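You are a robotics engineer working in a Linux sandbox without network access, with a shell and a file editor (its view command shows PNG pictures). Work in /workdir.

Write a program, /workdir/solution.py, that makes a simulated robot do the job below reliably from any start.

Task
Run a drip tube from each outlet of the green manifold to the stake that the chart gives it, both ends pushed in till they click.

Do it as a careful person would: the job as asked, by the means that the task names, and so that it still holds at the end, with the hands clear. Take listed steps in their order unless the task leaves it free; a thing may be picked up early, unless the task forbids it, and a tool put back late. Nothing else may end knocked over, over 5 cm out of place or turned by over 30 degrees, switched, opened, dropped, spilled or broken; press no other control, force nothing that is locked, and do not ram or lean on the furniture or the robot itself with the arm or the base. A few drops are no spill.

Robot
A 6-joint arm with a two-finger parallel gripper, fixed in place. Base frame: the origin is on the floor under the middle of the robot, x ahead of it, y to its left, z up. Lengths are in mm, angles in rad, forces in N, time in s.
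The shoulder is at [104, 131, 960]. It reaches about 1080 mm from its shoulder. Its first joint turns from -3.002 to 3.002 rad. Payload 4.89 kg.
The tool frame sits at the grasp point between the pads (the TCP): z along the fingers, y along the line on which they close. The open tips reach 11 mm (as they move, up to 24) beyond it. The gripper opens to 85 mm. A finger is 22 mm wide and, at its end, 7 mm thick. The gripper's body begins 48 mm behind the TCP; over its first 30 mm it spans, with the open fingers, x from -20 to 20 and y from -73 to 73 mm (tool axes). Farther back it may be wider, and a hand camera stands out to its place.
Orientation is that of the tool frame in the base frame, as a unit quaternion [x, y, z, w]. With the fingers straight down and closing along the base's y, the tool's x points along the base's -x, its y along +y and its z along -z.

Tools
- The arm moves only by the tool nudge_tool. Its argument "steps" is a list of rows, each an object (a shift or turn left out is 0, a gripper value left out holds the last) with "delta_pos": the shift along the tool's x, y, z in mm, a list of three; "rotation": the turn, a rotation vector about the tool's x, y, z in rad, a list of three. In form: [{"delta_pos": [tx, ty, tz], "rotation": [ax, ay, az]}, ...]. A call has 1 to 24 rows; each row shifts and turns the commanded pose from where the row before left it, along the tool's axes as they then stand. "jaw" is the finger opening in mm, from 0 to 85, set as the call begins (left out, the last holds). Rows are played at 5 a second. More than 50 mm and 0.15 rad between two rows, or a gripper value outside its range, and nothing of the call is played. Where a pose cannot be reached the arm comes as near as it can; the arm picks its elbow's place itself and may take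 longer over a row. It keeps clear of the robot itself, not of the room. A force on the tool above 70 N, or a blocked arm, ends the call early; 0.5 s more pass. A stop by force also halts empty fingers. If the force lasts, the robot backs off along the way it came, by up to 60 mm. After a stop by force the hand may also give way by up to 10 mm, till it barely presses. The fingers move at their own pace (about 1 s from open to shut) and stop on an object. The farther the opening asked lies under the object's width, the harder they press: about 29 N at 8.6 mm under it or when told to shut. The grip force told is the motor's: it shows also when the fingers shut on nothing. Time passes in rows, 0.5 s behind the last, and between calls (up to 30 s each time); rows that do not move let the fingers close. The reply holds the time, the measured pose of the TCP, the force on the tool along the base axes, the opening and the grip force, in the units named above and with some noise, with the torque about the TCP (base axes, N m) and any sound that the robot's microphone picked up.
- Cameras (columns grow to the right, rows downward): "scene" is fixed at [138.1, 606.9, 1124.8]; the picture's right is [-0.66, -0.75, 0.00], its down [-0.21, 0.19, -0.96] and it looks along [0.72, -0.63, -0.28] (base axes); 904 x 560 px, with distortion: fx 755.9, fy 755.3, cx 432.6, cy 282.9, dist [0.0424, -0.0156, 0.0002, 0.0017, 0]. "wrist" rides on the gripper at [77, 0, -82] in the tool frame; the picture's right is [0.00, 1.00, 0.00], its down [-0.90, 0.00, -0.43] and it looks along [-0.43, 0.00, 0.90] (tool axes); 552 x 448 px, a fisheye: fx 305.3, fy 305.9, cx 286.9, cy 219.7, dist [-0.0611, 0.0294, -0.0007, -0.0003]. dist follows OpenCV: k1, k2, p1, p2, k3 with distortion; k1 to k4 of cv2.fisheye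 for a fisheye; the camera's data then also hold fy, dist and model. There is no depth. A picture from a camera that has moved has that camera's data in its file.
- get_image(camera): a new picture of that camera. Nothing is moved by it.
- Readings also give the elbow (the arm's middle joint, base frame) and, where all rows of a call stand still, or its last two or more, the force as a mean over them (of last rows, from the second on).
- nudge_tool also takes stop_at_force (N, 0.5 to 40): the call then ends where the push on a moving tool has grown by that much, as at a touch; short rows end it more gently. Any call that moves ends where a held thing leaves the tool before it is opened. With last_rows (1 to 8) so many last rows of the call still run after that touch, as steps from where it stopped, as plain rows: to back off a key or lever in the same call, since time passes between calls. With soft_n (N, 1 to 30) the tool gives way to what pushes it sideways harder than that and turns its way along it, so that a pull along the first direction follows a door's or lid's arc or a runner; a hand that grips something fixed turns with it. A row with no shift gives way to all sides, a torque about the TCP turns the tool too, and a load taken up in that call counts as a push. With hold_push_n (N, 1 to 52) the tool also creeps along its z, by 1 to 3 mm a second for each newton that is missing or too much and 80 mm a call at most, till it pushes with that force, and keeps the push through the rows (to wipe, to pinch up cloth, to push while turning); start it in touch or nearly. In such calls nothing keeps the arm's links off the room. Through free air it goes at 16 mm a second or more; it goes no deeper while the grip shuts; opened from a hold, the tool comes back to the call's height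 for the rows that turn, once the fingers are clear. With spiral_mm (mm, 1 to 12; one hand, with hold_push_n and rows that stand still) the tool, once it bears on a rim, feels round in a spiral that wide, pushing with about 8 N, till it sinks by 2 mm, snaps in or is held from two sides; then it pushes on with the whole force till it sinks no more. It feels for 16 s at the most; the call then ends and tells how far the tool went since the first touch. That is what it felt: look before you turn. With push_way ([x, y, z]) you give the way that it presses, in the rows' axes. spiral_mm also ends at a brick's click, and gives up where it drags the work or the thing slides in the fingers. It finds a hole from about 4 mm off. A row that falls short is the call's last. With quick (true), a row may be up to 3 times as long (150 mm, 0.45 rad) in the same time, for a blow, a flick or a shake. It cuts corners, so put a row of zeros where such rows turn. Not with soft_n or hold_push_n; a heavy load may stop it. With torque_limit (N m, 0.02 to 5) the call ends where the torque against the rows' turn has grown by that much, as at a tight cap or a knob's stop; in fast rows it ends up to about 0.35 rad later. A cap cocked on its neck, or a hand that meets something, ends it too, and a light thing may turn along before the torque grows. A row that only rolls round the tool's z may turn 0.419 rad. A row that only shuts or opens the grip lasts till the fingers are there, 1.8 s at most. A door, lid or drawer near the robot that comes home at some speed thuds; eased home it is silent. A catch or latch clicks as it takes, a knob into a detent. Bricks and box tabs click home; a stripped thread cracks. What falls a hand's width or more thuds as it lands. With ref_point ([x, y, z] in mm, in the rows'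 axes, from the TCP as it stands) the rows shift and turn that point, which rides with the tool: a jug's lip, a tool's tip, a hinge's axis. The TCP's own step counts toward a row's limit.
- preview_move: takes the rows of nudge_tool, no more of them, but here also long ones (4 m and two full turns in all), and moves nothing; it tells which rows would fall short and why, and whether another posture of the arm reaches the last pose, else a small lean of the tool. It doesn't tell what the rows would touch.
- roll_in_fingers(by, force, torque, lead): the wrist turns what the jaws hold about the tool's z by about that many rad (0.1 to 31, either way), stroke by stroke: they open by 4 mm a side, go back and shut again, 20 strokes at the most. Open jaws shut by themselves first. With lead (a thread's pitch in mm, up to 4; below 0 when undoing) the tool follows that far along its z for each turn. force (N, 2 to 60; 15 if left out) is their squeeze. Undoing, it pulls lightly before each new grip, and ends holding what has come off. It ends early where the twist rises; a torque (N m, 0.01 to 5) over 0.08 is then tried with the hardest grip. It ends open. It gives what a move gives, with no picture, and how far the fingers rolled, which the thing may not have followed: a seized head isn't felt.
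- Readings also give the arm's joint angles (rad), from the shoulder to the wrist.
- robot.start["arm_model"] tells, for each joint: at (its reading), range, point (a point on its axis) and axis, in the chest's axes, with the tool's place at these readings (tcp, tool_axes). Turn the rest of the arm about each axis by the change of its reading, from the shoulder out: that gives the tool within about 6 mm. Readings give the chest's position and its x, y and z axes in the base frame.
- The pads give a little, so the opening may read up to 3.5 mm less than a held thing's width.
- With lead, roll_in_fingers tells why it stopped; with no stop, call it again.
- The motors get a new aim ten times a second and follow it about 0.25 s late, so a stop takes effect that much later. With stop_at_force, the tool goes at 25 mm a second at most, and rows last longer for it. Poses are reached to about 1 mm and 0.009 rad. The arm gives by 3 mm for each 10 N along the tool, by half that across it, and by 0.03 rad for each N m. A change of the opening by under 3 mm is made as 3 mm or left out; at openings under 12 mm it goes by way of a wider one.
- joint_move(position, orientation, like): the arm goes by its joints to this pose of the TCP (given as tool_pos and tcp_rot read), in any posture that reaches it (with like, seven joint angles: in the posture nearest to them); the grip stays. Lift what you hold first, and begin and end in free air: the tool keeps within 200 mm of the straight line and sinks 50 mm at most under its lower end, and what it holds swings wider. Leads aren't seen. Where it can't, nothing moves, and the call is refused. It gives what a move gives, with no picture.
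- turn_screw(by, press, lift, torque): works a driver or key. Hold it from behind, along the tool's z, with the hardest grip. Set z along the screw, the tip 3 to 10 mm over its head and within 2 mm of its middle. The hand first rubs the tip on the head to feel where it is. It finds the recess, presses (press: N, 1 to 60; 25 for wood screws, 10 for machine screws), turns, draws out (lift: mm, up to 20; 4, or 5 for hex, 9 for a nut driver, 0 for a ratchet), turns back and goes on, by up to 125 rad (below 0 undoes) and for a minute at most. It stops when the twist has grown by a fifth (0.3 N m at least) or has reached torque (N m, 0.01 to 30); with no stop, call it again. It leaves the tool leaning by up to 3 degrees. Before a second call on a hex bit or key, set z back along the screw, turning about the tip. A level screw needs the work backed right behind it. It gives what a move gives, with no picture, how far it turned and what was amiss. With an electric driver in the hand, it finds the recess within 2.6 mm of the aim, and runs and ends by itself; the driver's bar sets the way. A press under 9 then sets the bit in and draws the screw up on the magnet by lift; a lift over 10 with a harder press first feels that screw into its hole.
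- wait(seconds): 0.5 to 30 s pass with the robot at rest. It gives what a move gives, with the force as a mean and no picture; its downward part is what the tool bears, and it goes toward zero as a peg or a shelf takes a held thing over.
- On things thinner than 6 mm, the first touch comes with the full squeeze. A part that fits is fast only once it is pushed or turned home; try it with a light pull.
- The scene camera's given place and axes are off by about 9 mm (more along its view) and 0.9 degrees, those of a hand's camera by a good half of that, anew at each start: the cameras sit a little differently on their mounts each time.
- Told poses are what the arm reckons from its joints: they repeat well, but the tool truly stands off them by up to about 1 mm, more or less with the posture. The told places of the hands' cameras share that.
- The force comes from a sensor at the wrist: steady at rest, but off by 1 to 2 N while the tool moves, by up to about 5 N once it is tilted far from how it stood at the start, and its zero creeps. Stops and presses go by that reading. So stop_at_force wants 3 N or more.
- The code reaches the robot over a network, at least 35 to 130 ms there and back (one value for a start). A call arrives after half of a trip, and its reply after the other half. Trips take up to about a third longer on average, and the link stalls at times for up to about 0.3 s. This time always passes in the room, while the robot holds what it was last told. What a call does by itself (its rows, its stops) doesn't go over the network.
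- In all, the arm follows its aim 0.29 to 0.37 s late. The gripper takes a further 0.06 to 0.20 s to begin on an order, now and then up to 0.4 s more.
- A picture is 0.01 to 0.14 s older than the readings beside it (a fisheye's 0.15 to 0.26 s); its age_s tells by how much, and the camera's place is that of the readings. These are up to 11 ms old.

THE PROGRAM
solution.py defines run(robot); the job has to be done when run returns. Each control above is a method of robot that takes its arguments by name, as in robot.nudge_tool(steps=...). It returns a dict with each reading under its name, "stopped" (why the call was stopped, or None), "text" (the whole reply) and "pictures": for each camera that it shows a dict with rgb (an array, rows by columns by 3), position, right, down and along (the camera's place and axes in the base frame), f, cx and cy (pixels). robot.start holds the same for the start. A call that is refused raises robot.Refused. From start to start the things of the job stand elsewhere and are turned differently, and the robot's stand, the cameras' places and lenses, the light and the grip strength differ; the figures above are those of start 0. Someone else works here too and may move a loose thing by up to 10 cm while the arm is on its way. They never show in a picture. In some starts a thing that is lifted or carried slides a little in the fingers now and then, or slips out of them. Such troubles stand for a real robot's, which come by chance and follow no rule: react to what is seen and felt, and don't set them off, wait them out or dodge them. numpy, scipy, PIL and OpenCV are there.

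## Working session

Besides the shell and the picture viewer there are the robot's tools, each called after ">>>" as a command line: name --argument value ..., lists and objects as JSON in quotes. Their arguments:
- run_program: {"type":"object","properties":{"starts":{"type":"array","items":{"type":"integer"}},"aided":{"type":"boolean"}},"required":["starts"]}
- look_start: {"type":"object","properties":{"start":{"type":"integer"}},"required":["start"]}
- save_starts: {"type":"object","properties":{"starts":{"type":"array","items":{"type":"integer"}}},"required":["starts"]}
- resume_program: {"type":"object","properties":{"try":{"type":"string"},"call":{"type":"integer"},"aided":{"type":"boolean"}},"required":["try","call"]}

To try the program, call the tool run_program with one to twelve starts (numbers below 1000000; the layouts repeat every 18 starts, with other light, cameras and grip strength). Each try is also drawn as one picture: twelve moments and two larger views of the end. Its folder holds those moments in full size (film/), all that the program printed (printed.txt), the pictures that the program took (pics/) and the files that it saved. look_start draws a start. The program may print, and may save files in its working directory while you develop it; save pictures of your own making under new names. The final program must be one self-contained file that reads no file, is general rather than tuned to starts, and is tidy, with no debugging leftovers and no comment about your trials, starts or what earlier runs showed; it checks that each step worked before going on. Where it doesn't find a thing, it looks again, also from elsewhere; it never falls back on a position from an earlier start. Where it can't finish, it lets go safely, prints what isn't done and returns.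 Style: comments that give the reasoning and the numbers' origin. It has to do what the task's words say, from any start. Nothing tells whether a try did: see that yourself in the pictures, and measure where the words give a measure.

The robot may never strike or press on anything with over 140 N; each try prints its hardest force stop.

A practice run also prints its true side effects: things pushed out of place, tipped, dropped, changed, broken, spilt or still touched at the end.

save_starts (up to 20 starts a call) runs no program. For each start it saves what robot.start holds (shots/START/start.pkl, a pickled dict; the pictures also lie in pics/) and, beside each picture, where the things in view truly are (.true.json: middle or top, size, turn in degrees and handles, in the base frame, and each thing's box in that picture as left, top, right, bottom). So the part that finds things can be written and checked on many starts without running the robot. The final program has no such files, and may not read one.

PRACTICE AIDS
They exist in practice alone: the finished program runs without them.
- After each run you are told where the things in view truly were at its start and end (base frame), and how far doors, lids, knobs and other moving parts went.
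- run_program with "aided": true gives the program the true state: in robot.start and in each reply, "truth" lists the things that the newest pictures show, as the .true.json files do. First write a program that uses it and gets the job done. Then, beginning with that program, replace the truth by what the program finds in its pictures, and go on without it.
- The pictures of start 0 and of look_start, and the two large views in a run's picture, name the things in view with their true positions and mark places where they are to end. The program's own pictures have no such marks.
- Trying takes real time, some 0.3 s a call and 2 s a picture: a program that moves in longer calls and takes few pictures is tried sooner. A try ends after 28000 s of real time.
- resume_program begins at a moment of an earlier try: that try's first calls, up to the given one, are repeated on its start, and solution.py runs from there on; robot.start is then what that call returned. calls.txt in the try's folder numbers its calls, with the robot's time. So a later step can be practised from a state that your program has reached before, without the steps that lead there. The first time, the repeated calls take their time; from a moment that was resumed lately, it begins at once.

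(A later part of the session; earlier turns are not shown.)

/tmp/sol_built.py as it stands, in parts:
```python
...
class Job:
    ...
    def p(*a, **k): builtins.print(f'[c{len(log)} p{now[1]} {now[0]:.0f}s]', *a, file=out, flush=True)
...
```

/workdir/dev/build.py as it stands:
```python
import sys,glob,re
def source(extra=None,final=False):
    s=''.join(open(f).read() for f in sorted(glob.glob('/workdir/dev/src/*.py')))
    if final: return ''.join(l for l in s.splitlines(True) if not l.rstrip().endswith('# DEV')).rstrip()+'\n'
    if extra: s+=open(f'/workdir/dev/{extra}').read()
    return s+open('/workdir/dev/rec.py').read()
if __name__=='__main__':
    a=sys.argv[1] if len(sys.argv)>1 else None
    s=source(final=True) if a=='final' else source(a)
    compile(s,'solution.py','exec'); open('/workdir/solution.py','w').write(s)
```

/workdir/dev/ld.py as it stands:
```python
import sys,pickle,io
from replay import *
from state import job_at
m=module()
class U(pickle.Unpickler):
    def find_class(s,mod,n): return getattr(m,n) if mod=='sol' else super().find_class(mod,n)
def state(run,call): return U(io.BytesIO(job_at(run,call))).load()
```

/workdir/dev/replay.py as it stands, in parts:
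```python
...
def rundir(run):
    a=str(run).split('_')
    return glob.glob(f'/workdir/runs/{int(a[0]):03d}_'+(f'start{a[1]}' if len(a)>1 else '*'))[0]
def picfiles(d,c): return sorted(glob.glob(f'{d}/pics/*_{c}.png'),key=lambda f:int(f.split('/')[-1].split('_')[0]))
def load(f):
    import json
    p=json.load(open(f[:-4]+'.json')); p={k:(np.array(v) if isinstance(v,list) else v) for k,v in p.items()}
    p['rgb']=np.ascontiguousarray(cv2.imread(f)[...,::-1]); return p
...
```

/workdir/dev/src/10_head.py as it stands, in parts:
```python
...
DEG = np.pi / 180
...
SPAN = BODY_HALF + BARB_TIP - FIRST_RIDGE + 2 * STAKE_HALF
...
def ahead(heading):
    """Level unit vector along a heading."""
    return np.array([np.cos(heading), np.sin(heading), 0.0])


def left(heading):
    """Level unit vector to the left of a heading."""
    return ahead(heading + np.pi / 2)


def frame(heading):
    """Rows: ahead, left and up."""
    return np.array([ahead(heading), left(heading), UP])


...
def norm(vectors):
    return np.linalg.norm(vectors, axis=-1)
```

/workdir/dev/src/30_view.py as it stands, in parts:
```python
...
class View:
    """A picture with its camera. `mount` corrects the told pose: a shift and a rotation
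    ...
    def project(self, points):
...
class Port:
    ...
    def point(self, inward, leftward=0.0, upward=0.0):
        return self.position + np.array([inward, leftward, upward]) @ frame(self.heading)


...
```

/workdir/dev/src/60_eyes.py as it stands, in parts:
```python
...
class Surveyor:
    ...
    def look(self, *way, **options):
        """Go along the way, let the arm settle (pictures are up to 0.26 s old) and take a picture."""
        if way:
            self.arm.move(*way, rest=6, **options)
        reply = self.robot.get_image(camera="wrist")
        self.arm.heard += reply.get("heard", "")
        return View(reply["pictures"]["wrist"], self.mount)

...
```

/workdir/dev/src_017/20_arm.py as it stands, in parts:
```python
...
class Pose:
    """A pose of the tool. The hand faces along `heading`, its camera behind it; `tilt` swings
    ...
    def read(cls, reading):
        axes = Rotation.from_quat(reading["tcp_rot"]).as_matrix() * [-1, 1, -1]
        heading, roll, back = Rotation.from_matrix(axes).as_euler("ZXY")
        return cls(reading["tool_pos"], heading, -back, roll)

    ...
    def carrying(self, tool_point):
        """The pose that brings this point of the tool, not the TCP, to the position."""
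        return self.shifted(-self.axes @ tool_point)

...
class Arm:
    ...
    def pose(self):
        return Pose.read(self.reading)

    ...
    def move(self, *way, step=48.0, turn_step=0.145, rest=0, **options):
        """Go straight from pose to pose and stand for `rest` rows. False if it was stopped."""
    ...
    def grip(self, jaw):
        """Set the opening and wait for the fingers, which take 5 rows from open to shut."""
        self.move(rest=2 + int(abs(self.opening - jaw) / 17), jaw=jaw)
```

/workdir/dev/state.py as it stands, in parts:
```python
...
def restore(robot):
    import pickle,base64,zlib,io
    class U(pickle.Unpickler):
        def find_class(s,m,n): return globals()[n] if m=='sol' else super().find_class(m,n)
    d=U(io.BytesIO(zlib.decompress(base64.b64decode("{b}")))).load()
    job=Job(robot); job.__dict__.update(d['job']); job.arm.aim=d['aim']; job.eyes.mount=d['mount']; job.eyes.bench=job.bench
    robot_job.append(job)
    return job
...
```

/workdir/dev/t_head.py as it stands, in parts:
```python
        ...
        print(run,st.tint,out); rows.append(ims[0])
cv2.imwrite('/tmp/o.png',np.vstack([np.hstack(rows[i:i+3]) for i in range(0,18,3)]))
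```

View /tmp/wrist.png

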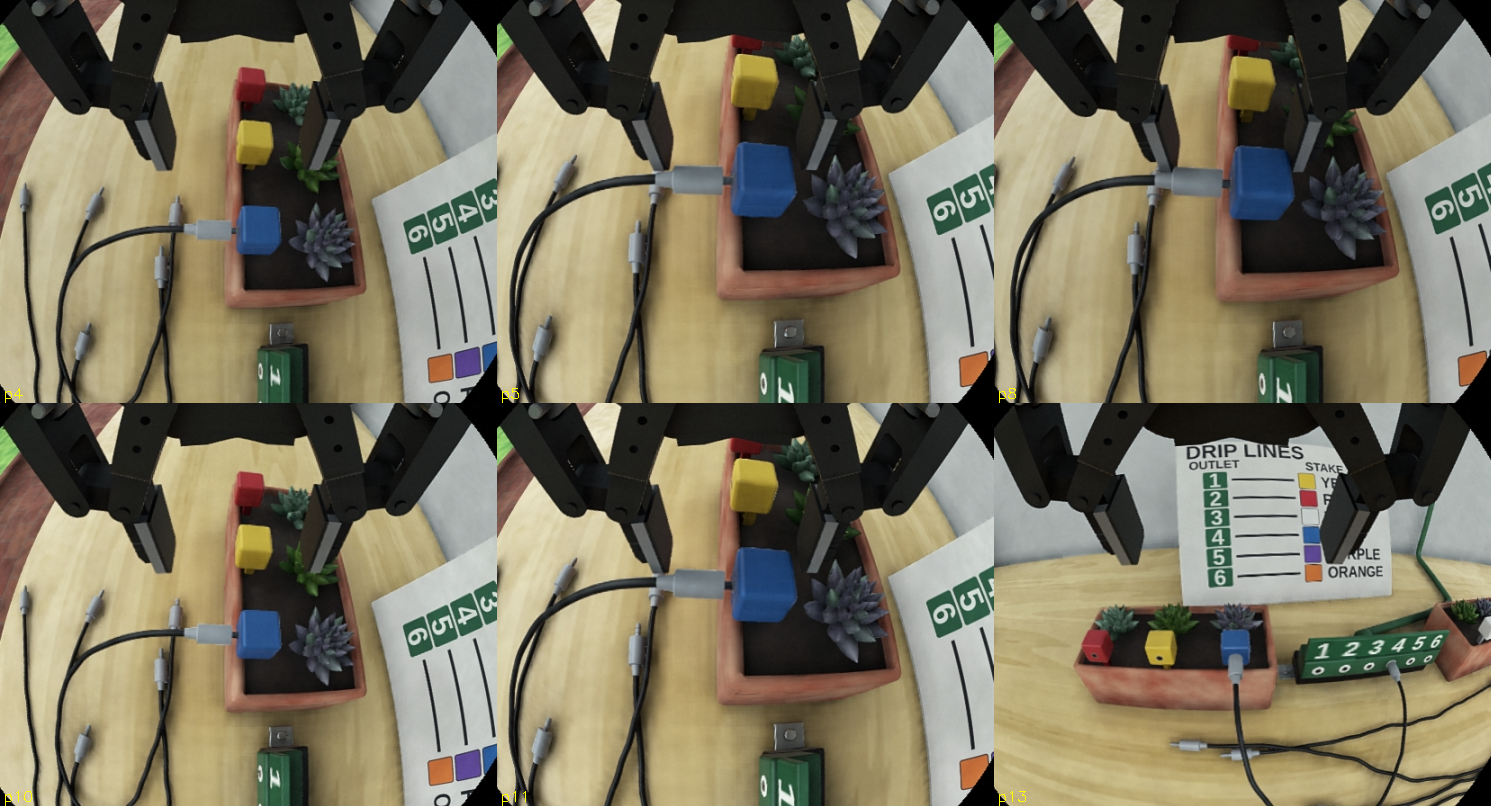

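```bash
cd /workdir/dev; cat > exp_sq3.py <<'E'
def run(robot):
    job=restore(robot); arm,eyes=job.arm,job.eyes
    home=arm.aim; mid=np.array([11+3.7,0,13.]); c=home.point(mid)
    def at(yaw=0,tw=0,pitch=0): return Pose(c,home.heading+yaw*DEG,tw*DEG,home.roll+pitch*DEG).carrying(mid)
    def show(t): print(t,arm.opening,arm.reading['grip_force'],arm.force,arm.reading['wrist_torque'],arm.heard)
    def force(f):
        o=min(arm.opening,53.2); arm.grip(o-1); arm.grip(o-f/5.5); show('set')
    for f in FORCES:
        force(f)
        if 'snap' in arm.heard: break
    for way in WAYS:
        if 'snap' in arm.heard: break
        w=np.array(way)
        for k in (1,-1):
            arm.move(at(*w*k),turn_step=.06,rest=2); show(w*k)
        arm.move(at(),turn_step=.06,rest=2); force(22)
    eyes.look()
FORCES=(22,)
WAYS=[(0,0,4),(0,0,8),(0,0,8),(0,0,12),(0,0,12),(0,20,0),(0,20,0),(0,20,0)]
E
python3 state.py 28_11 42 exp_sq3.py
```

```text
77034
```

>>> resume_program --try "028_start11" --call 172

```text
start 11: the program ran to its end; ended at 454 s after 43 calls; force stops 0; side effects: dl trough left is still touched; picture: runs/029_start11/film.png
truly, at the start (base frame, mm): drip tube middle [662.0, 102.0, 736.0]; tube connector middle [612.0, 325.0, 739.0], turned -163.0 degrees; tube connector middle [655.0, -125.0, 739.0], turned -4.0 degrees; drip tube middle [700.0, 99.0, 736.0]; tube connector middle [720.0, 327.0, 739.0], turned 0.0 degrees; tube connector middle [670.0, -127.0, 739.0], turned 4.0 degrees; drip tube middle [729.0, -48.0, 736.0]; tube connector middle [731.0, 180.0, 739.0], turned -12.0 degrees; tube connector middle [774.0, -273.0, 739.0], turned -163.0 degrees; drip tube middle [770.0, 102.0, 738.0]; tube connector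 middle [817.0, 325.0, 740.0], turned -109.0 degrees; tube connector middle [737.0, -120.0, 739.0], turned 22.0 degrees; drip tube middle [828.0, 38.0, 736.0]; tube connector middle [805.0, 268.0, 739.0], turned 48.0 degrees; tube connector middle [855.0, -191.0, 739.0], turned 118.0 degrees; drip tube middle [834.0, 152.0, 737.0]
truly, at the end (base frame, mm): drip tube middle [662.0, 102.0, 736.0]; tube connector middle [612.0, 325.0, 739.0], turned -163.0 degrees; tube connector middle [655.0, -125.0, 739.0], turned -3.0 degrees; drip tube middle [700.0, 99.0, 736.0]; tube connector middle [719.0, 328.0, 739.0], turned 1.0 degrees; tube connector middle [670.0, -127.0, 739.0], turned 0.0 degrees; drip tube middle [729.0, -48.0, 736.0]; tube connector middle [731.0, 180.0, 739.0], turned -10.0 degrees; tube connector middle [774.0, -273.0, 739.0], turned -165.0 degrees; drip tube middle [770.0, 102.0, 738.0]; tube connector middle [813.0, 325.0, 740.0], turned -8.0 degrees; tube connector middle [736.0, -120.0, 739.0], turned -170.0 degrees; drip tube middle [829.0, 38.0, 736.0]; tube connector middle [804.0, 268.0, 739.0], turned 22.0 degrees; tube connector middle [858.0, -191.0, 739.0], turned -179.0 degrees; drip tube middle [758.0, 159.0, 774.0]
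```

```bash
cd /workdir/dev; cat ../runs/029*/out.txt; sed -i 's/^FORCES=.*/FORCES=(22,27,27,27,30,30,33,33,36,36,40,40,44,44,48,48)/; s/^WAYS=.*/WAYS=[]/' exp_sq3.py; python3 state.py 28_11 42 exp_sq3.py
```

```text
[c2 p0 383s] set 53.2 23.8 [-0.88  0.09 -0.54] [0.25, 0.28, -0.18] 
[c3 p0 385s] [0 0 4] 52.0 18.2 [ 0.28 -0.45  2.07] [0.19, 0.0, -0.13] 
[c4 p0 386s] [ 0  0 -4] 53.6 25.1 [2.68 2.1  0.15] [0.0, 0.96, -0.09] 
[c7 p0 391s] set 52.8 23.0 [1.19 0.78 0.63] [0.1, 0.27, -0.09] 
[c8 p0 392s] [0 0 8] 51.1 14.6 [-0.61  0.3   2.68] [0.13, -0.33, -0.05] 
[c9 p0 394s] [ 0  0 -8] 54.0 31.3 [ 1.91  0.39 -3.5 ] [0.08, 1.17, -0.1] 
[c12 p0 399s] set 52.8 23.4 [ 1.72 -0.56  0.05] [0.18, 0.3, -0.13] 
[c13 p0 401s] [0 0 8] 51.1 13.7 [ 2.44 -0.2   2.73] [0.09, 0.0, -0.02] 
[c14 p0 403s] [ 0  0 -8] 53.6 27.2 [ 2.58 -0.89 -5.93] [0.15, 0.95, -0.19] 
[c17 p0 406s] set 51.6 20.8 [3.19 1.83 0.08] [0.06, 0.16, -0.1] 
[c18 p0 408s] [ 0  0 12] 48.0 0.3 [ 1.8  -0.57 -0.06] [0.09, 0.08, 0.01] 
[c19 p0 411s] [  0   0 -12] 47.6 0.1 [ 0.76  0.33 -1.66] [-0.03, 0.07, -0.01] 
[c22 p0 415s] set 44.0 1.6 [ 1.8   0.31 -1.01] [0.09, -0.07, 0.03] 
[c23 p0 416s] [ 0  0 12] 44.0 1.3 [ 1.75 -0.41  0.72] [0.07, 0.01, -0.02] 
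[c24 p0 419s] [  0   0 -12] 43.6 0.0 [ 0.89  0.32 -1.87] [0.05, -0.05, 0.01] 
[c27 p0 423s] set 40.0 1.2 [ 1.91  0.56 -0.42] [0.08, -0.1, 0.06] 
[c28 p0 425s] [ 0 20  0] 39.6 0.1 [ 1.31 -0.25 -1.28] [0.16, 0.13, 0.08] 
[c29 p0 429s] [  0 -20   0] 39.6 0.1 [-0.42  0.06  0.06] [0.07, -0.03, 0.01] 
[c32 p0 433s] set 36.0 1.3 [ 2.27 -0.35 -0.08] [0.11, 0.02, 0.01] 
[c33 p0 435s] [ 0 20  0] 35.6 0.1 [ 1.68 -0.73 -1.76] [0.21, 0.14, 0.1] 
[c34 p0 439s] [  0 -20   0] 36.0 0.4 [1.1  0.87 0.75] [0.09, 0.03, -0.02] 
[c37 p0 443s] set 32.0 1.1 [2.64 0.4  0.32] [0.0, 0.07, 0.0] 
[c38 p0 446s] [ 0 20  0] 31.6 0.1 [ 1.28  0.31 -1.96] [0.07, 0.14, 0.06] 
[c39 p0 449s] [  0 -20   0] 31.6 0.1 [-0.02  0.83  0.37] [0.07, -0.04, 0.02] 
[c42 p0 454s] set 28.1 0.8 [ 1.35 -0.38 -0.26] [0.09, 0.0, 0.02] 
77010
```

>>> resume_program --try "028_start11" --call 172

```text
start 11: the program ran to its end; ended at 461 s after 33 calls; force stops 0; side effects: dl trough left is still touched; dl tube5 a is still touched; picture: runs/030_start11/film.png
truly, at the start (base frame, mm): drip tube middle [662.0, 102.0, 736.0]; tube connector middle [612.0, 325.0, 739.0], turned -163.0 degrees; tube connector middle [655.0, -125.0, 739.0], turned -4.0 degrees; drip tube middle [700.0, 99.0, 736.0]; tube connector middle [720.0, 327.0, 739.0], turned 0.0 degrees; tube connector middle [670.0, -127.0, 739.0], turned 4.0 degrees; drip tube middle [729.0, -48.0, 736.0]; tube connector middle [731.0, 180.0, 739.0], turned -12.0 degrees; tube connector middle [774.0, -273.0, 739.0], turned -163.0 degrees; drip tube middle [770.0, 102.0, 738.0]; tube connector middle [817.0, 325.0, 740.0], turned -109.0 degrees; tube connector middle [737.0, -120.0, 739.0], turned 22.0 degrees; drip tube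 middle [828.0, 38.0, 736.0]; tube connector middle [805.0, 268.0, 739.0], turned 48.0 degrees; tube connector middle [855.0, -191.0, 739.0], turned 118.0 degrees; drip tube middle [834.0, 152.0, 737.0]
truly, at the end (base frame, mm): drip tube middle [662.0, 102.0, 736.0]; tube connector middle [612.0, 325.0, 739.0], turned -163.0 degrees; tube connector middle [655.0, -125.0, 739.0], turned -3.0 degrees; drip tube middle [700.0, 99.0, 736.0]; tube connector middle [719.0, 328.0, 739.0], turned 1.0 degrees; tube connector middle [670.0, -127.0, 739.0], turned 0.0 degrees; drip tube middle [729.0, -48.0, 736.0]; tube connector middle [731.0, 180.0, 739.0], turned -10.0 degrees; tube connector middle [774.0, -273.0, 739.0], turned -165.0 degrees; drip tube middle [770.0, 102.0, 738.0]; tube connector middle [813.0, 325.0, 740.0], turned -8.0 degrees; tube connector middle [736.0, -120.0, 739.0], turned -170.0 degrees; drip tube middle [829.0, 38.0, 736.0]; tube connector middle [804.0, 268.0, 739.0], turned 22.0 degrees; tube connector middle [858.0, -191.0, 739.0], turned -179.0 degrees; drip tube middle [759.0, 163.0, 775.0]
```

```bash
cd /workdir/dev; cat ../runs/030*/out.txt
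```

```text
[c2 p0 383s] set 53.2 23.5 [-0.88  0.09 -0.54] [0.25, 0.28, -0.18] 
[c4 p0 391s] set 53.2 24.3 [2.   0.03 1.72] [0.09, 0.32, -0.13] 
[c6 p0 398s] set 52.8 22.7 [ 1.6  -0.29  1.2 ] [0.14, 0.18, -0.14] 
[c8 p0 405s] set 52.8 27.1 [2.14 0.25 2.35] [0.14, 0.24, -0.14] 
[c10 p0 412s] set 52.8 28.5 [1.74 0.6  1.79] [0.02, 0.36, -0.2] 
[c12 p0 420s] set 52.4 28.9 [ 1.54 -0.01  0.96] [0.1, 0.29, -0.18] 
[c14 p0 427s] set 52.4 32.6 [2.25 0.36 2.14] [0.09, 0.3, -0.17] 
[c16 p0 435s] set 52.0 28.3 [2.61 0.32 0.98] [0.2, 0.38, -0.11] 
[c18 p0 442s] set 51.6 31.8 [2.81 0.43 1.33] [0.05, 0.49, -0.18] 
[c20 p0 446s] set 45.6 1.2 [ 2.36  0.42 -0.01] [0.02, 0.09, -0.02] 
[c22 p0 448s] set 38.8 1.3 [3.91 0.7  1.74] [0.05, 0.08, 0.03] 
[c24 p0 450s] set 32.0 1.3 [3.11 0.06 1.89] [0.1, 0.0, 0.03] 
[c26 p0 453s] set 26.4 18.0 [2.58 0.42 2.8 ] [0.06, 0.14, -0.01] 
[c28 p0 455s] set 26.0 58.3 [2.73 0.56 3.36] [0.05, -0.03, 0.0] 
[c30 p0 458s] set 26.0 58.5 [1.1  0.19 0.07] [0.1, 0.42, -0.11] 
[c32 p0 461s] set 26.0 58.0 [1.11 0.42 0.15] [-0.2, 0.92, -0.09] 
```

```bash
cd /workdir/dev; cat > crop.py <<'E'
import sys,cv2,numpy as np
from replay import *
# crop.py x0 y0 x1 y1 scale cols run:idx ...
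x0,y0,x1,y1,sc,cols=map(int,sys.argv[1:7]); ims=[]
for a in sys.argv[7:]:
    r,i=a.split(':'); im=cv2.imread(picfiles(rundir(r),'wrist')[int(i)])[::-1,::-1][y0:y1,x0:x1]
    im=cv2.resize(im,None,fx=sc,fy=sc,interpolation=cv2.INTER_CUBIC); cv2.putText(im,a,(3,15),0,.5,(0,255,255),1); ims.append(im)
while len(ims)%cols: ims.append(ims[0]*0)
cv2.imwrite('/tmp/o.png',np.vstack([np.hstack(ims[i:i+cols]) for i in range(0,len(ims),cols)]))
E
python3 crop.py 150 140 370 260 3 2 28:5 28:6 28:9 28:11 29:1 30:1
```

```text
(no output)
```

View /tmp/o.png

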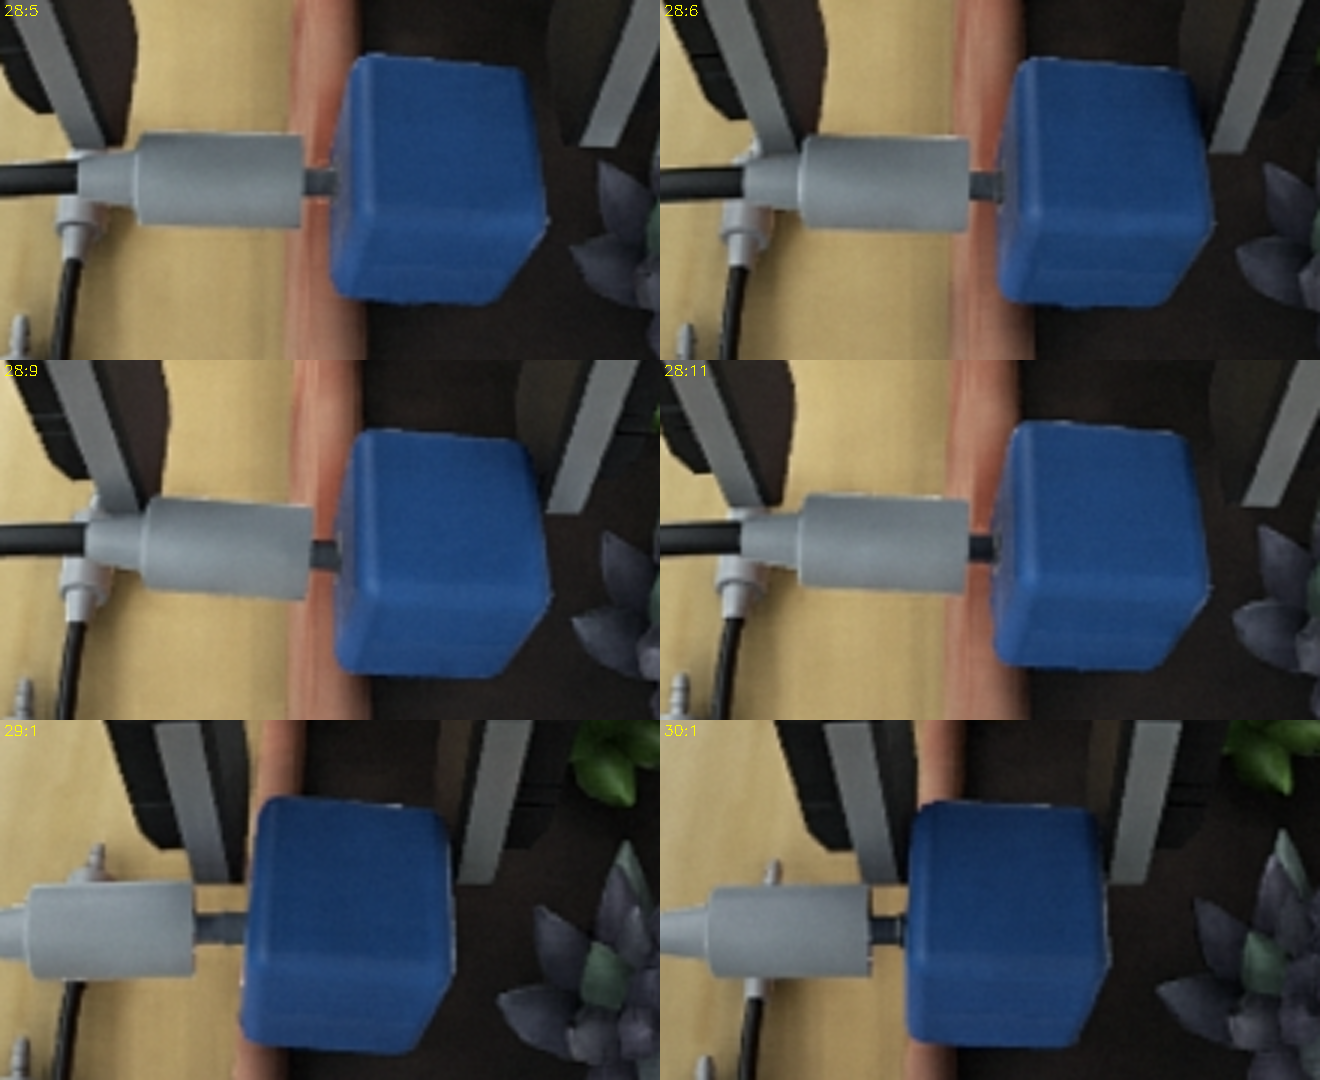

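```bash
cd /workdir/dev; cat > exp_sq3.py <<'E'
def run(robot):
    job=restore(robot); arm,eyes=job.arm,job.eyes
    home=arm.aim; h=home.heading-np.pi/2; F=frame(h)
    c=home.point([14.7,SPAN/2,16.3])
    ax=np.array([53,7,12.])@F; ax/=norm(ax)
    def at(tw,gap):
        R=Rotation.from_rotvec(ax*tw*DEG)
        return Pose.read(dict(tool_pos=c+R.apply(home.position-c)+gap*F[1],tcp_rot=(R*Rotation.from_matrix(home.axes)).as_quat()))
    def show(t): print(t,arm.opening,arm.reading['grip_force'],F@arm.force,F@arm.reading['wrist_torque'],arm.heard)
    def force(f):
        o=min(arm.opening,53.2); arm.grip(o-1); arm.grip(o-f/5); show('set')
    gap=-.7; arm.move(at(0,gap)); force(26)
    for i,w in enumerate((15,20,20,20,25,25,25,25)):
        if 'snap' in arm.heard or arm.opening<47: break
        for k in (1,-1):
            arm.move(at(w*k/2,gap),at(w*k,gap),turn_step=.06,rest=2); show(w*k)
            if i==1: eyes.look()
            arm.move(at(w*k/2,gap),at(0,gap),turn_step=.06,rest=1)
        gap-=.3; eyes.look(); force(26)
    eyes.look()
E
python3 state.py 28_11 42 exp_sq3.py
```

```text
77195
```

>>> resume_program --try "028_start11" --call 172

```text
start 11: the program ran to its end; ended at 413 s after 20 calls; force stops 0; side effects: dl trough left is still touched; dl tube5 a is still touched; picture: runs/031_start11/film.png
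truly, at the start (base frame, mm): drip tube middle [662.0, 102.0, 736.0]; tube connector middle [612.0, 325.0, 739.0], turned -163.0 degrees; tube connector middle [655.0, -125.0, 739.0], turned -4.0 degrees; drip tube middle [700.0, 99.0, 736.0]; tube connector middle [720.0, 327.0, 739.0], turned 0.0 degrees; tube connector middle [670.0, -127.0, 739.0], turned 4.0 degrees; drip tube middle [729.0, -48.0, 736.0]; tube connector middle [731.0, 180.0, 739.0], turned -12.0 degrees; tube connector middle [774.0, -273.0, 739.0], turned -163.0 degrees; drip tube middle [770.0, 102.0, 738.0]; tube connector middle [817.0, 325.0, 740.0], turned -109.0 degrees; tube connector middle [737.0, -120.0, 739.0], turned 22.0 degrees; drip tube middle [828.0, 38.0, 736.0]; tube connector middle [805.0, 268.0, 739.0], turned 48.0 degrees; tube connector middle [855.0, -191.0, 739.0], turned 118.0 degrees; drip tube middle [834.0, 152.0, 737.0]
truly, at the end (base frame, mm): drip tube middle [662.0, 102.0, 736.0]; tube connector middle [612.0, 325.0, 739.0], turned -163.0 degrees; tube connector middle [655.0, -125.0, 739.0], turned -3.0 degrees; drip tube middle [700.0, 99.0, 736.0]; tube connector middle [719.0, 328.0, 739.0], turned 1.0 degrees; tube connector middle [670.0, -127.0, 739.0], turned 0.0 degrees; drip tube middle [729.0, -48.0, 736.0]; tube connector middle [731.0, 180.0, 739.0], turned -10.0 degrees; tube connector middle [774.0, -273.0, 739.0], turned -165.0 degrees; drip tube middle [770.0, 102.0, 738.0]; tube connector middle [813.0, 325.0, 740.0], turned -8.0 degrees; tube connector middle [736.0, -120.0, 739.0], turned -170.0 degrees; drip tube middle [829.0, 38.0, 736.0]; tube connector middle [804.0, 268.0, 739.0], turned 22.0 degrees; tube connector middle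 [858.0, -191.0, 739.0], turned -179.0 degrees; drip tube middle [763.0, 162.0, 775.0]
```

```bash
cd /workdir/dev; cat ../runs/031*/out.txt
```

```text
[c3 p0 389s] set 52.8 27.9 [-0.83  2.58 -0.45] [ 0.04  0.35 -0.18] 
[c4 p0 391s] 15 51.6 23.0 [ 2.83  0.81 -1.26] [ 0.13  0.34 -0.12] 
[c6 p0 395s] -15 52.4 26.6 [-0.21 -1.44  0.14] [-0.02  0.58 -0.28] 
[c10 p1 400s] set 47.6 2.8 [2.   0.95 0.63] [0.05 0.02 0.  ] 
[c11 p1 403s] 20 47.6 0.9 [ 2.2   2.47 -1.93] [0.22 0.11 0.03] 
[c14 p2 408s] -20 47.6 0.7 [ 0.67  0.95 -1.11] [ 0.02  0.02 -0.05] 
[c19 p4 413s] set 42.8 1.8 [ 2.71  0.5  -0.45] [ 0.    0.   -0.01] 
```

```bash
cd /workdir/dev; python3 crop.py 150 140 370 260 3 2 31:0 31:1 31:2 31:3 31:4 31:5
```

```text
(no output)
```

View /tmp/o.png

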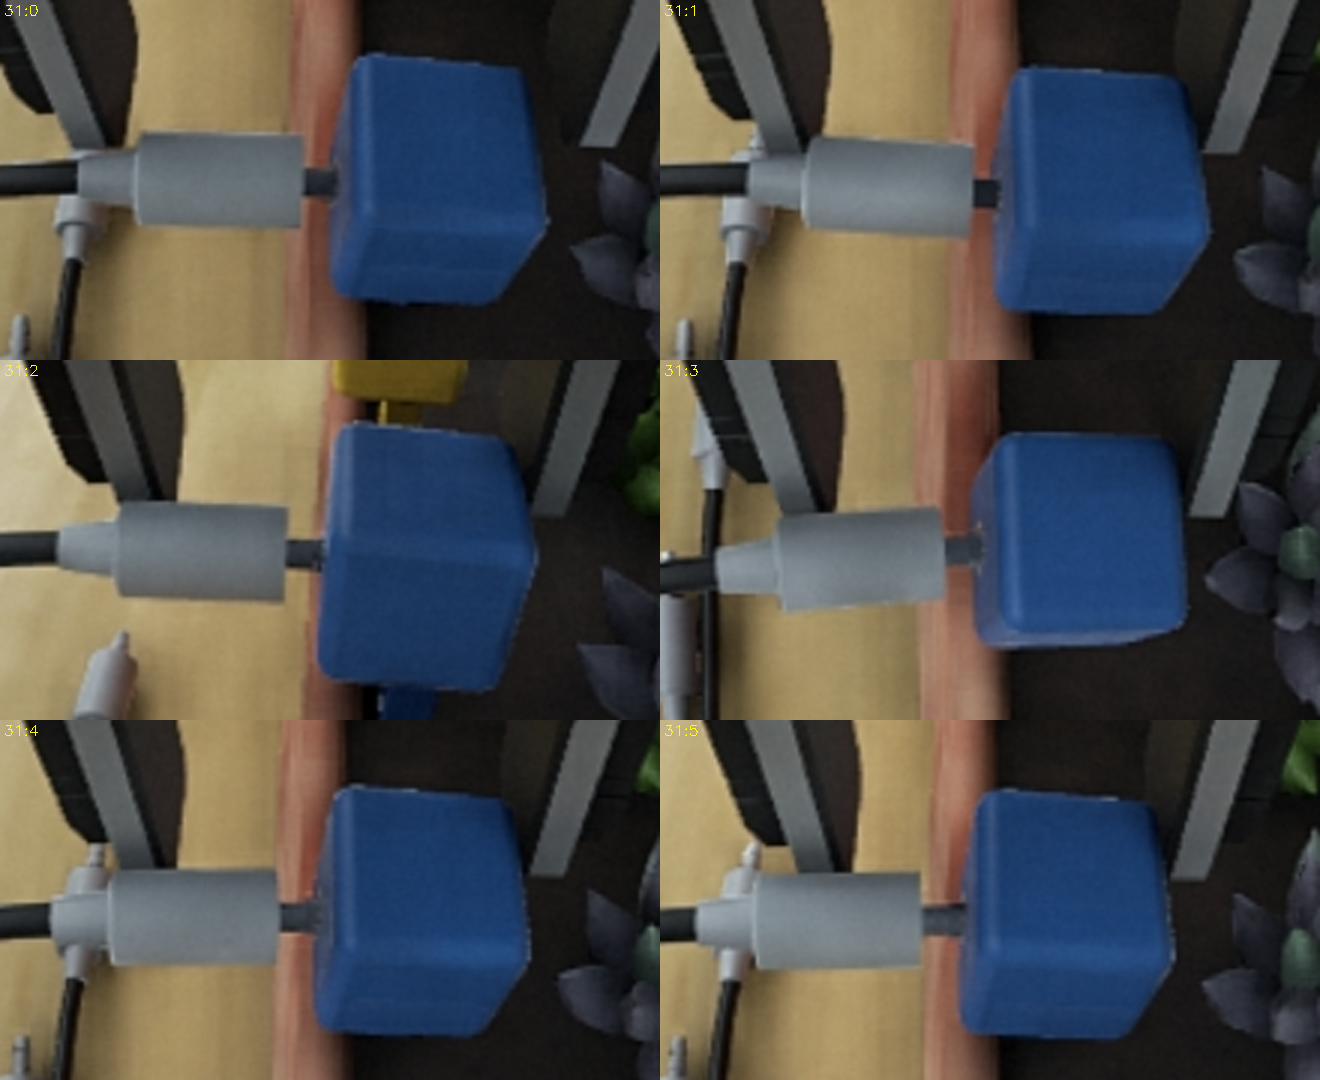

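```bash
cd /workdir/dev; python3 - <<'E'
from ld import *
s=state('28_11',42); d=rundir('28_11'); log=pickle.load(open(d+'/log.pkl','rb'))[1]
imgs=[e for e in log if e[0]=='get_image']; out=[]
for i in (4,5,6,12):
    v=m.View(load(picfiles(d,'wrist')[i]),s['mount']); r=log[[k for k,e in enumerate(log) if e[0]=='get_image'][i-1]-1][2]; p=m.Pose.read(r); o=r['opening']
    print(i,o,p.position-s['aim'].position,(v.position-p.position)@p.axes)
    im=cv2.resize(v.rgb[...,::-1],None,fx=5,fy=5,interpolation=cv2.INTER_CUBIC)
    def line(P,c): cv2.polylines(im,[np.int32((v.project(P)+.5)*5)],False,c,1)
    e=19.3-(o-55)*.2
    for y in (o/2,-o/2): line(p.point([[11,y,-10],[11,y,e],[-11,y,e],[-11,y,-10]]),(0,255,0))
    c=s['aim'].point([14.7,m.SPAN/2,16.3]); h=s['aim'].heading-np.pi/2
    for a in (0,22): line(c+a*m.ahead(h)+6.5*np.array([np.cos(t)*m.left(h)+np.sin(t)*m.UP for t in np.linspace(0,6.3,30)]),(0,0,255))
    y0=140+(30 if i==4 else 0); out.append(im[::-1,::-1][y0*5:y0*5+520,155*5:365*5])
cv2.imwrite('/tmp/o.png',np.vstack(out[:3]))
E
```

```text
4 61.2 [-8.9   1.8  59.46] [ 77.3    0.24 -86.5 ]
5 61.2 [ 0.1   0.1  -0.14] [ 77.1    0.35 -86.68]
6 53.2 [-0.3   0.5  -0.14] [ 77.18   0.31 -86.78]
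12 48.0 [ 0.6  -1.1   1.46] [ 77.18   0.43 -86.6 ]
```

View /tmp/o.png

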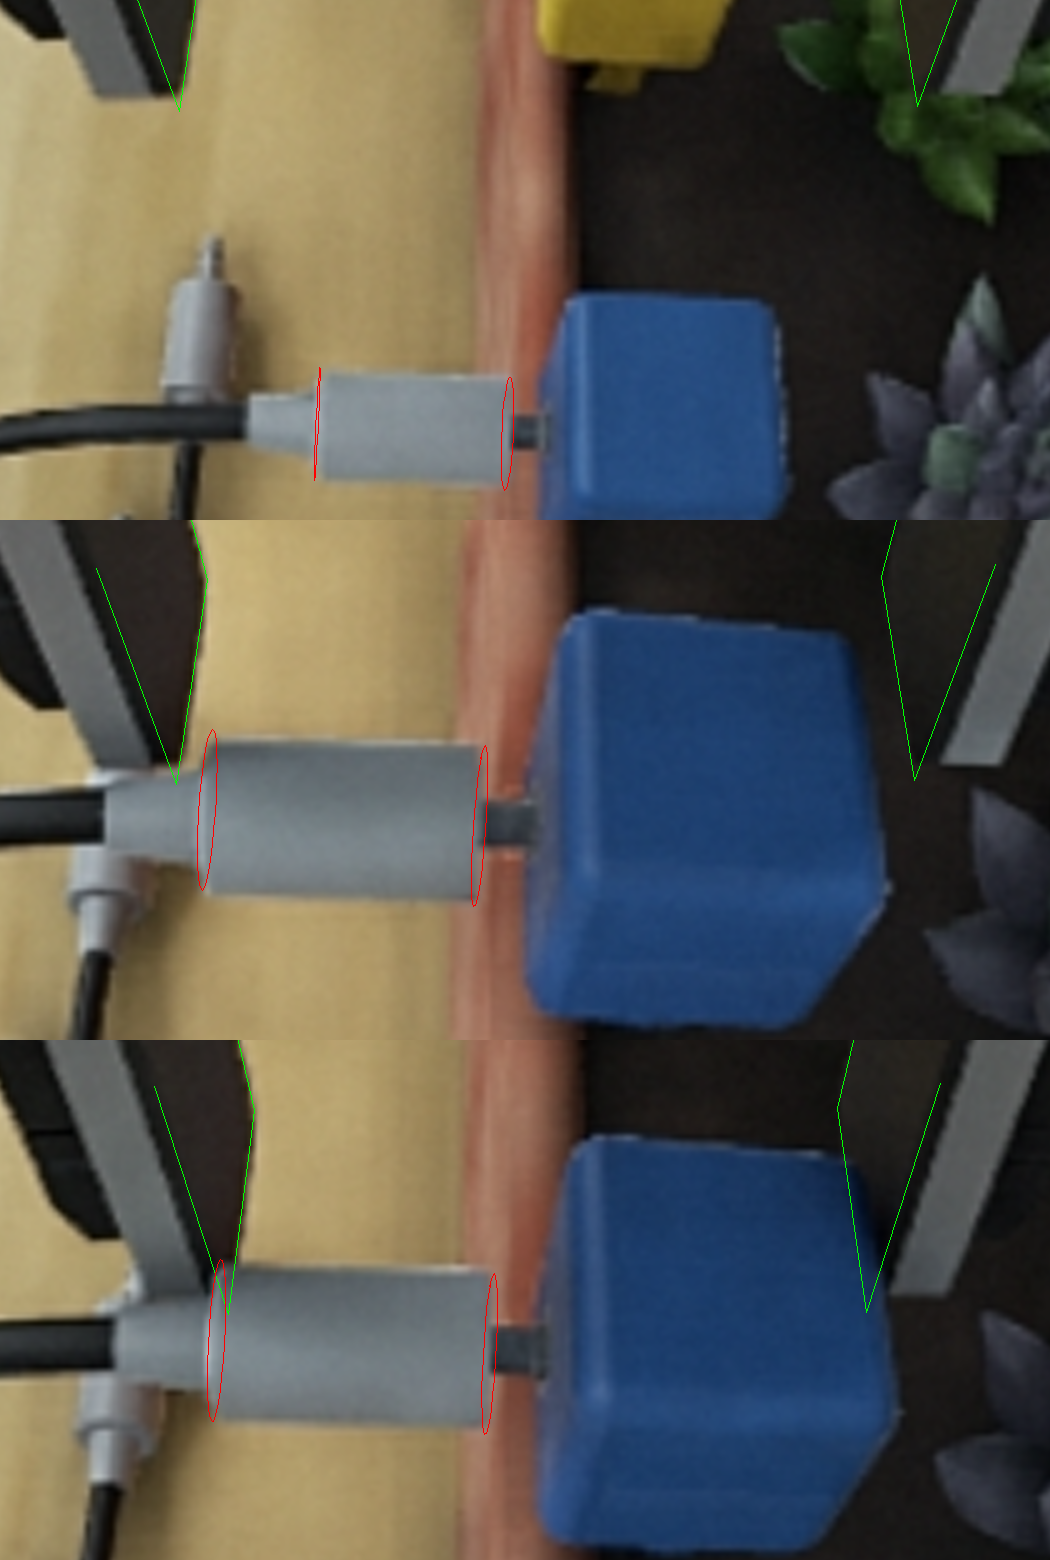

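```bash
cd /workdir/dev; python3 - <<'E'
s=open('exp_sq3.py').read()
s=s.replace("gap=-.7; arm.move(at(0,gap)); force(26)","""arm.move(rest=4); idle=arm.force; gap=0
    while gap>-6:
        gap-=.5; arm.move(at(0,gap),rest=4); f=F@(arm.force-idle); print(gap,F@(arm.pose.position-home.position),f)
        if f[1]>2.5: break
    eyes.look(); force(26); eyes.look()""").replace("gap-=.3; ","").replace("            if i==1: eyes.look()\n","")
open('exp_sq3.py','w').write(s)
E
python3 state.py 28_11 42 exp_sq3.py
```

```text
77354
```

>>> resume_program --try "028_start11" --call 172

```text
start 11: the program ran to its end; ended at 430 s after 26 calls; force stops 0; side effects: dl trough left is still touched; dl tube5 a is still touched; picture: runs/032_start11/film.png
truly, at the start (base frame, mm): drip tube middle [662.0, 102.0, 736.0]; tube connector middle [612.0, 325.0, 739.0], turned -163.0 degrees; tube connector middle [655.0, -125.0, 739.0], turned -4.0 degrees; drip tube middle [700.0, 99.0, 736.0]; tube connector middle [720.0, 327.0, 739.0], turned 0.0 degrees; tube connector middle [670.0, -127.0, 739.0], turned 4.0 degrees; drip tube middle [729.0, -48.0, 736.0]; tube connector middle [731.0, 180.0, 739.0], turned -12.0 degrees; tube connector middle [774.0, -273.0, 739.0], turned -163.0 degrees; drip tube middle [770.0, 102.0, 738.0]; tube connector middle [817.0, 325.0, 740.0], turned -109.0 degrees; tube connector middle [737.0, -120.0, 739.0], turned 22.0 degrees; drip tube middle [828.0, 38.0, 736.0]; tube connector middle [805.0, 268.0, 739.0], turned 48.0 degrees; tube connector middle [855.0, -191.0, 739.0], turned 118.0 degrees; drip tube middle [834.0, 152.0, 737.0]
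truly, at the end (base frame, mm): drip tube middle [662.0, 102.0, 736.0]; tube connector middle [612.0, 325.0, 739.0], turned -163.0 degrees; tube connector middle [655.0, -125.0, 739.0], turned -3.0 degrees; drip tube middle [700.0, 99.0, 736.0]; tube connector middle [719.0, 328.0, 739.0], turned 1.0 degrees; tube connector middle [670.0, -127.0, 739.0], turned 0.0 degrees; drip tube middle [729.0, -48.0, 736.0]; tube connector middle [731.0, 180.0, 739.0], turned -11.0 degrees; tube connector middle [774.0, -273.0, 739.0], turned -165.0 degrees; drip tube middle [770.0, 102.0, 738.0]; tube connector middle [813.0, 325.0, 740.0], turned -8.0 degrees; tube connector middle [736.0, -120.0, 739.0], turned -170.0 degrees; drip tube middle [829.0, 38.0, 736.0]; tube connector middle [804.0, 268.0, 739.0], turned 22.0 degrees; tube connector middle [858.0, -191.0, 739.0], turned -179.0 degrees; drip tube middle [767.0, 166.0, 775.0]
```

```bash
cd /workdir/dev; cat ../runs/032*/out.txt; n=$(ls ../runs/032*/pics/*wrist.png | wc -l); python3 crop.py 150 140 370 260 3 2 $(for i in $(seq 1 $((n-1))); do echo 32:$i; done | head -6)
```

```text
[c2 p0 384s] -0.5 [ 0.21  0.19 -0.24] [-0.05 -0.04  0.  ]
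[c3 p0 386s] -1.0 [-0.02 -0.5   0.16] [-0.49  0.39  0.02]
[c4 p0 387s] -1.5 [ 0.27 -0.81  0.16] [-2.07  1.46  0.02]
[c5 p0 389s] -2.0 [ 0.44 -1.81  0.56] [-1.03  2.17  0.45]
[c6 p0 390s] -2.5 [ 0.44 -1.81  0.56] [-1.06  2.11  0.36]
[c7 p0 392s] -3.0 [ 0.33 -2.11  0.46] [-0.65  3.52  0.97]
[c10 p1 399s] set 53.2 29.1 [0.75 0.88 3.51] [ 0.13  0.25 -0.23] 
[c12 p2 402s] 15 52.4 24.3 [1.3  1.77 2.58] [ 0.04  0.37 -0.16] 
[c14 p2 406s] -15 53.2 27.7 [ 1.28 -1.13  3.07] [ 0.11  0.6  -0.57] 
[c18 p3 416s] set 52.4 28.0 [ 2.09  0.32 -0.25] [ 0.09  0.36 -0.1 ] 
[c19 p3 419s] 20 51.6 25.5 [3.56 0.25 2.37] [ 0.18  0.37 -0.14] 
[c21 p3 424s] -20 52.4 27.8 [ 1.86 -0.62  3.34] [ 0.08  0.78 -0.5 ] 
[c25 p4 430s] set 48.4 17.7 [ 2.55  0.04 -0.08] [ 0.05  0.22 -0.05] snap
```

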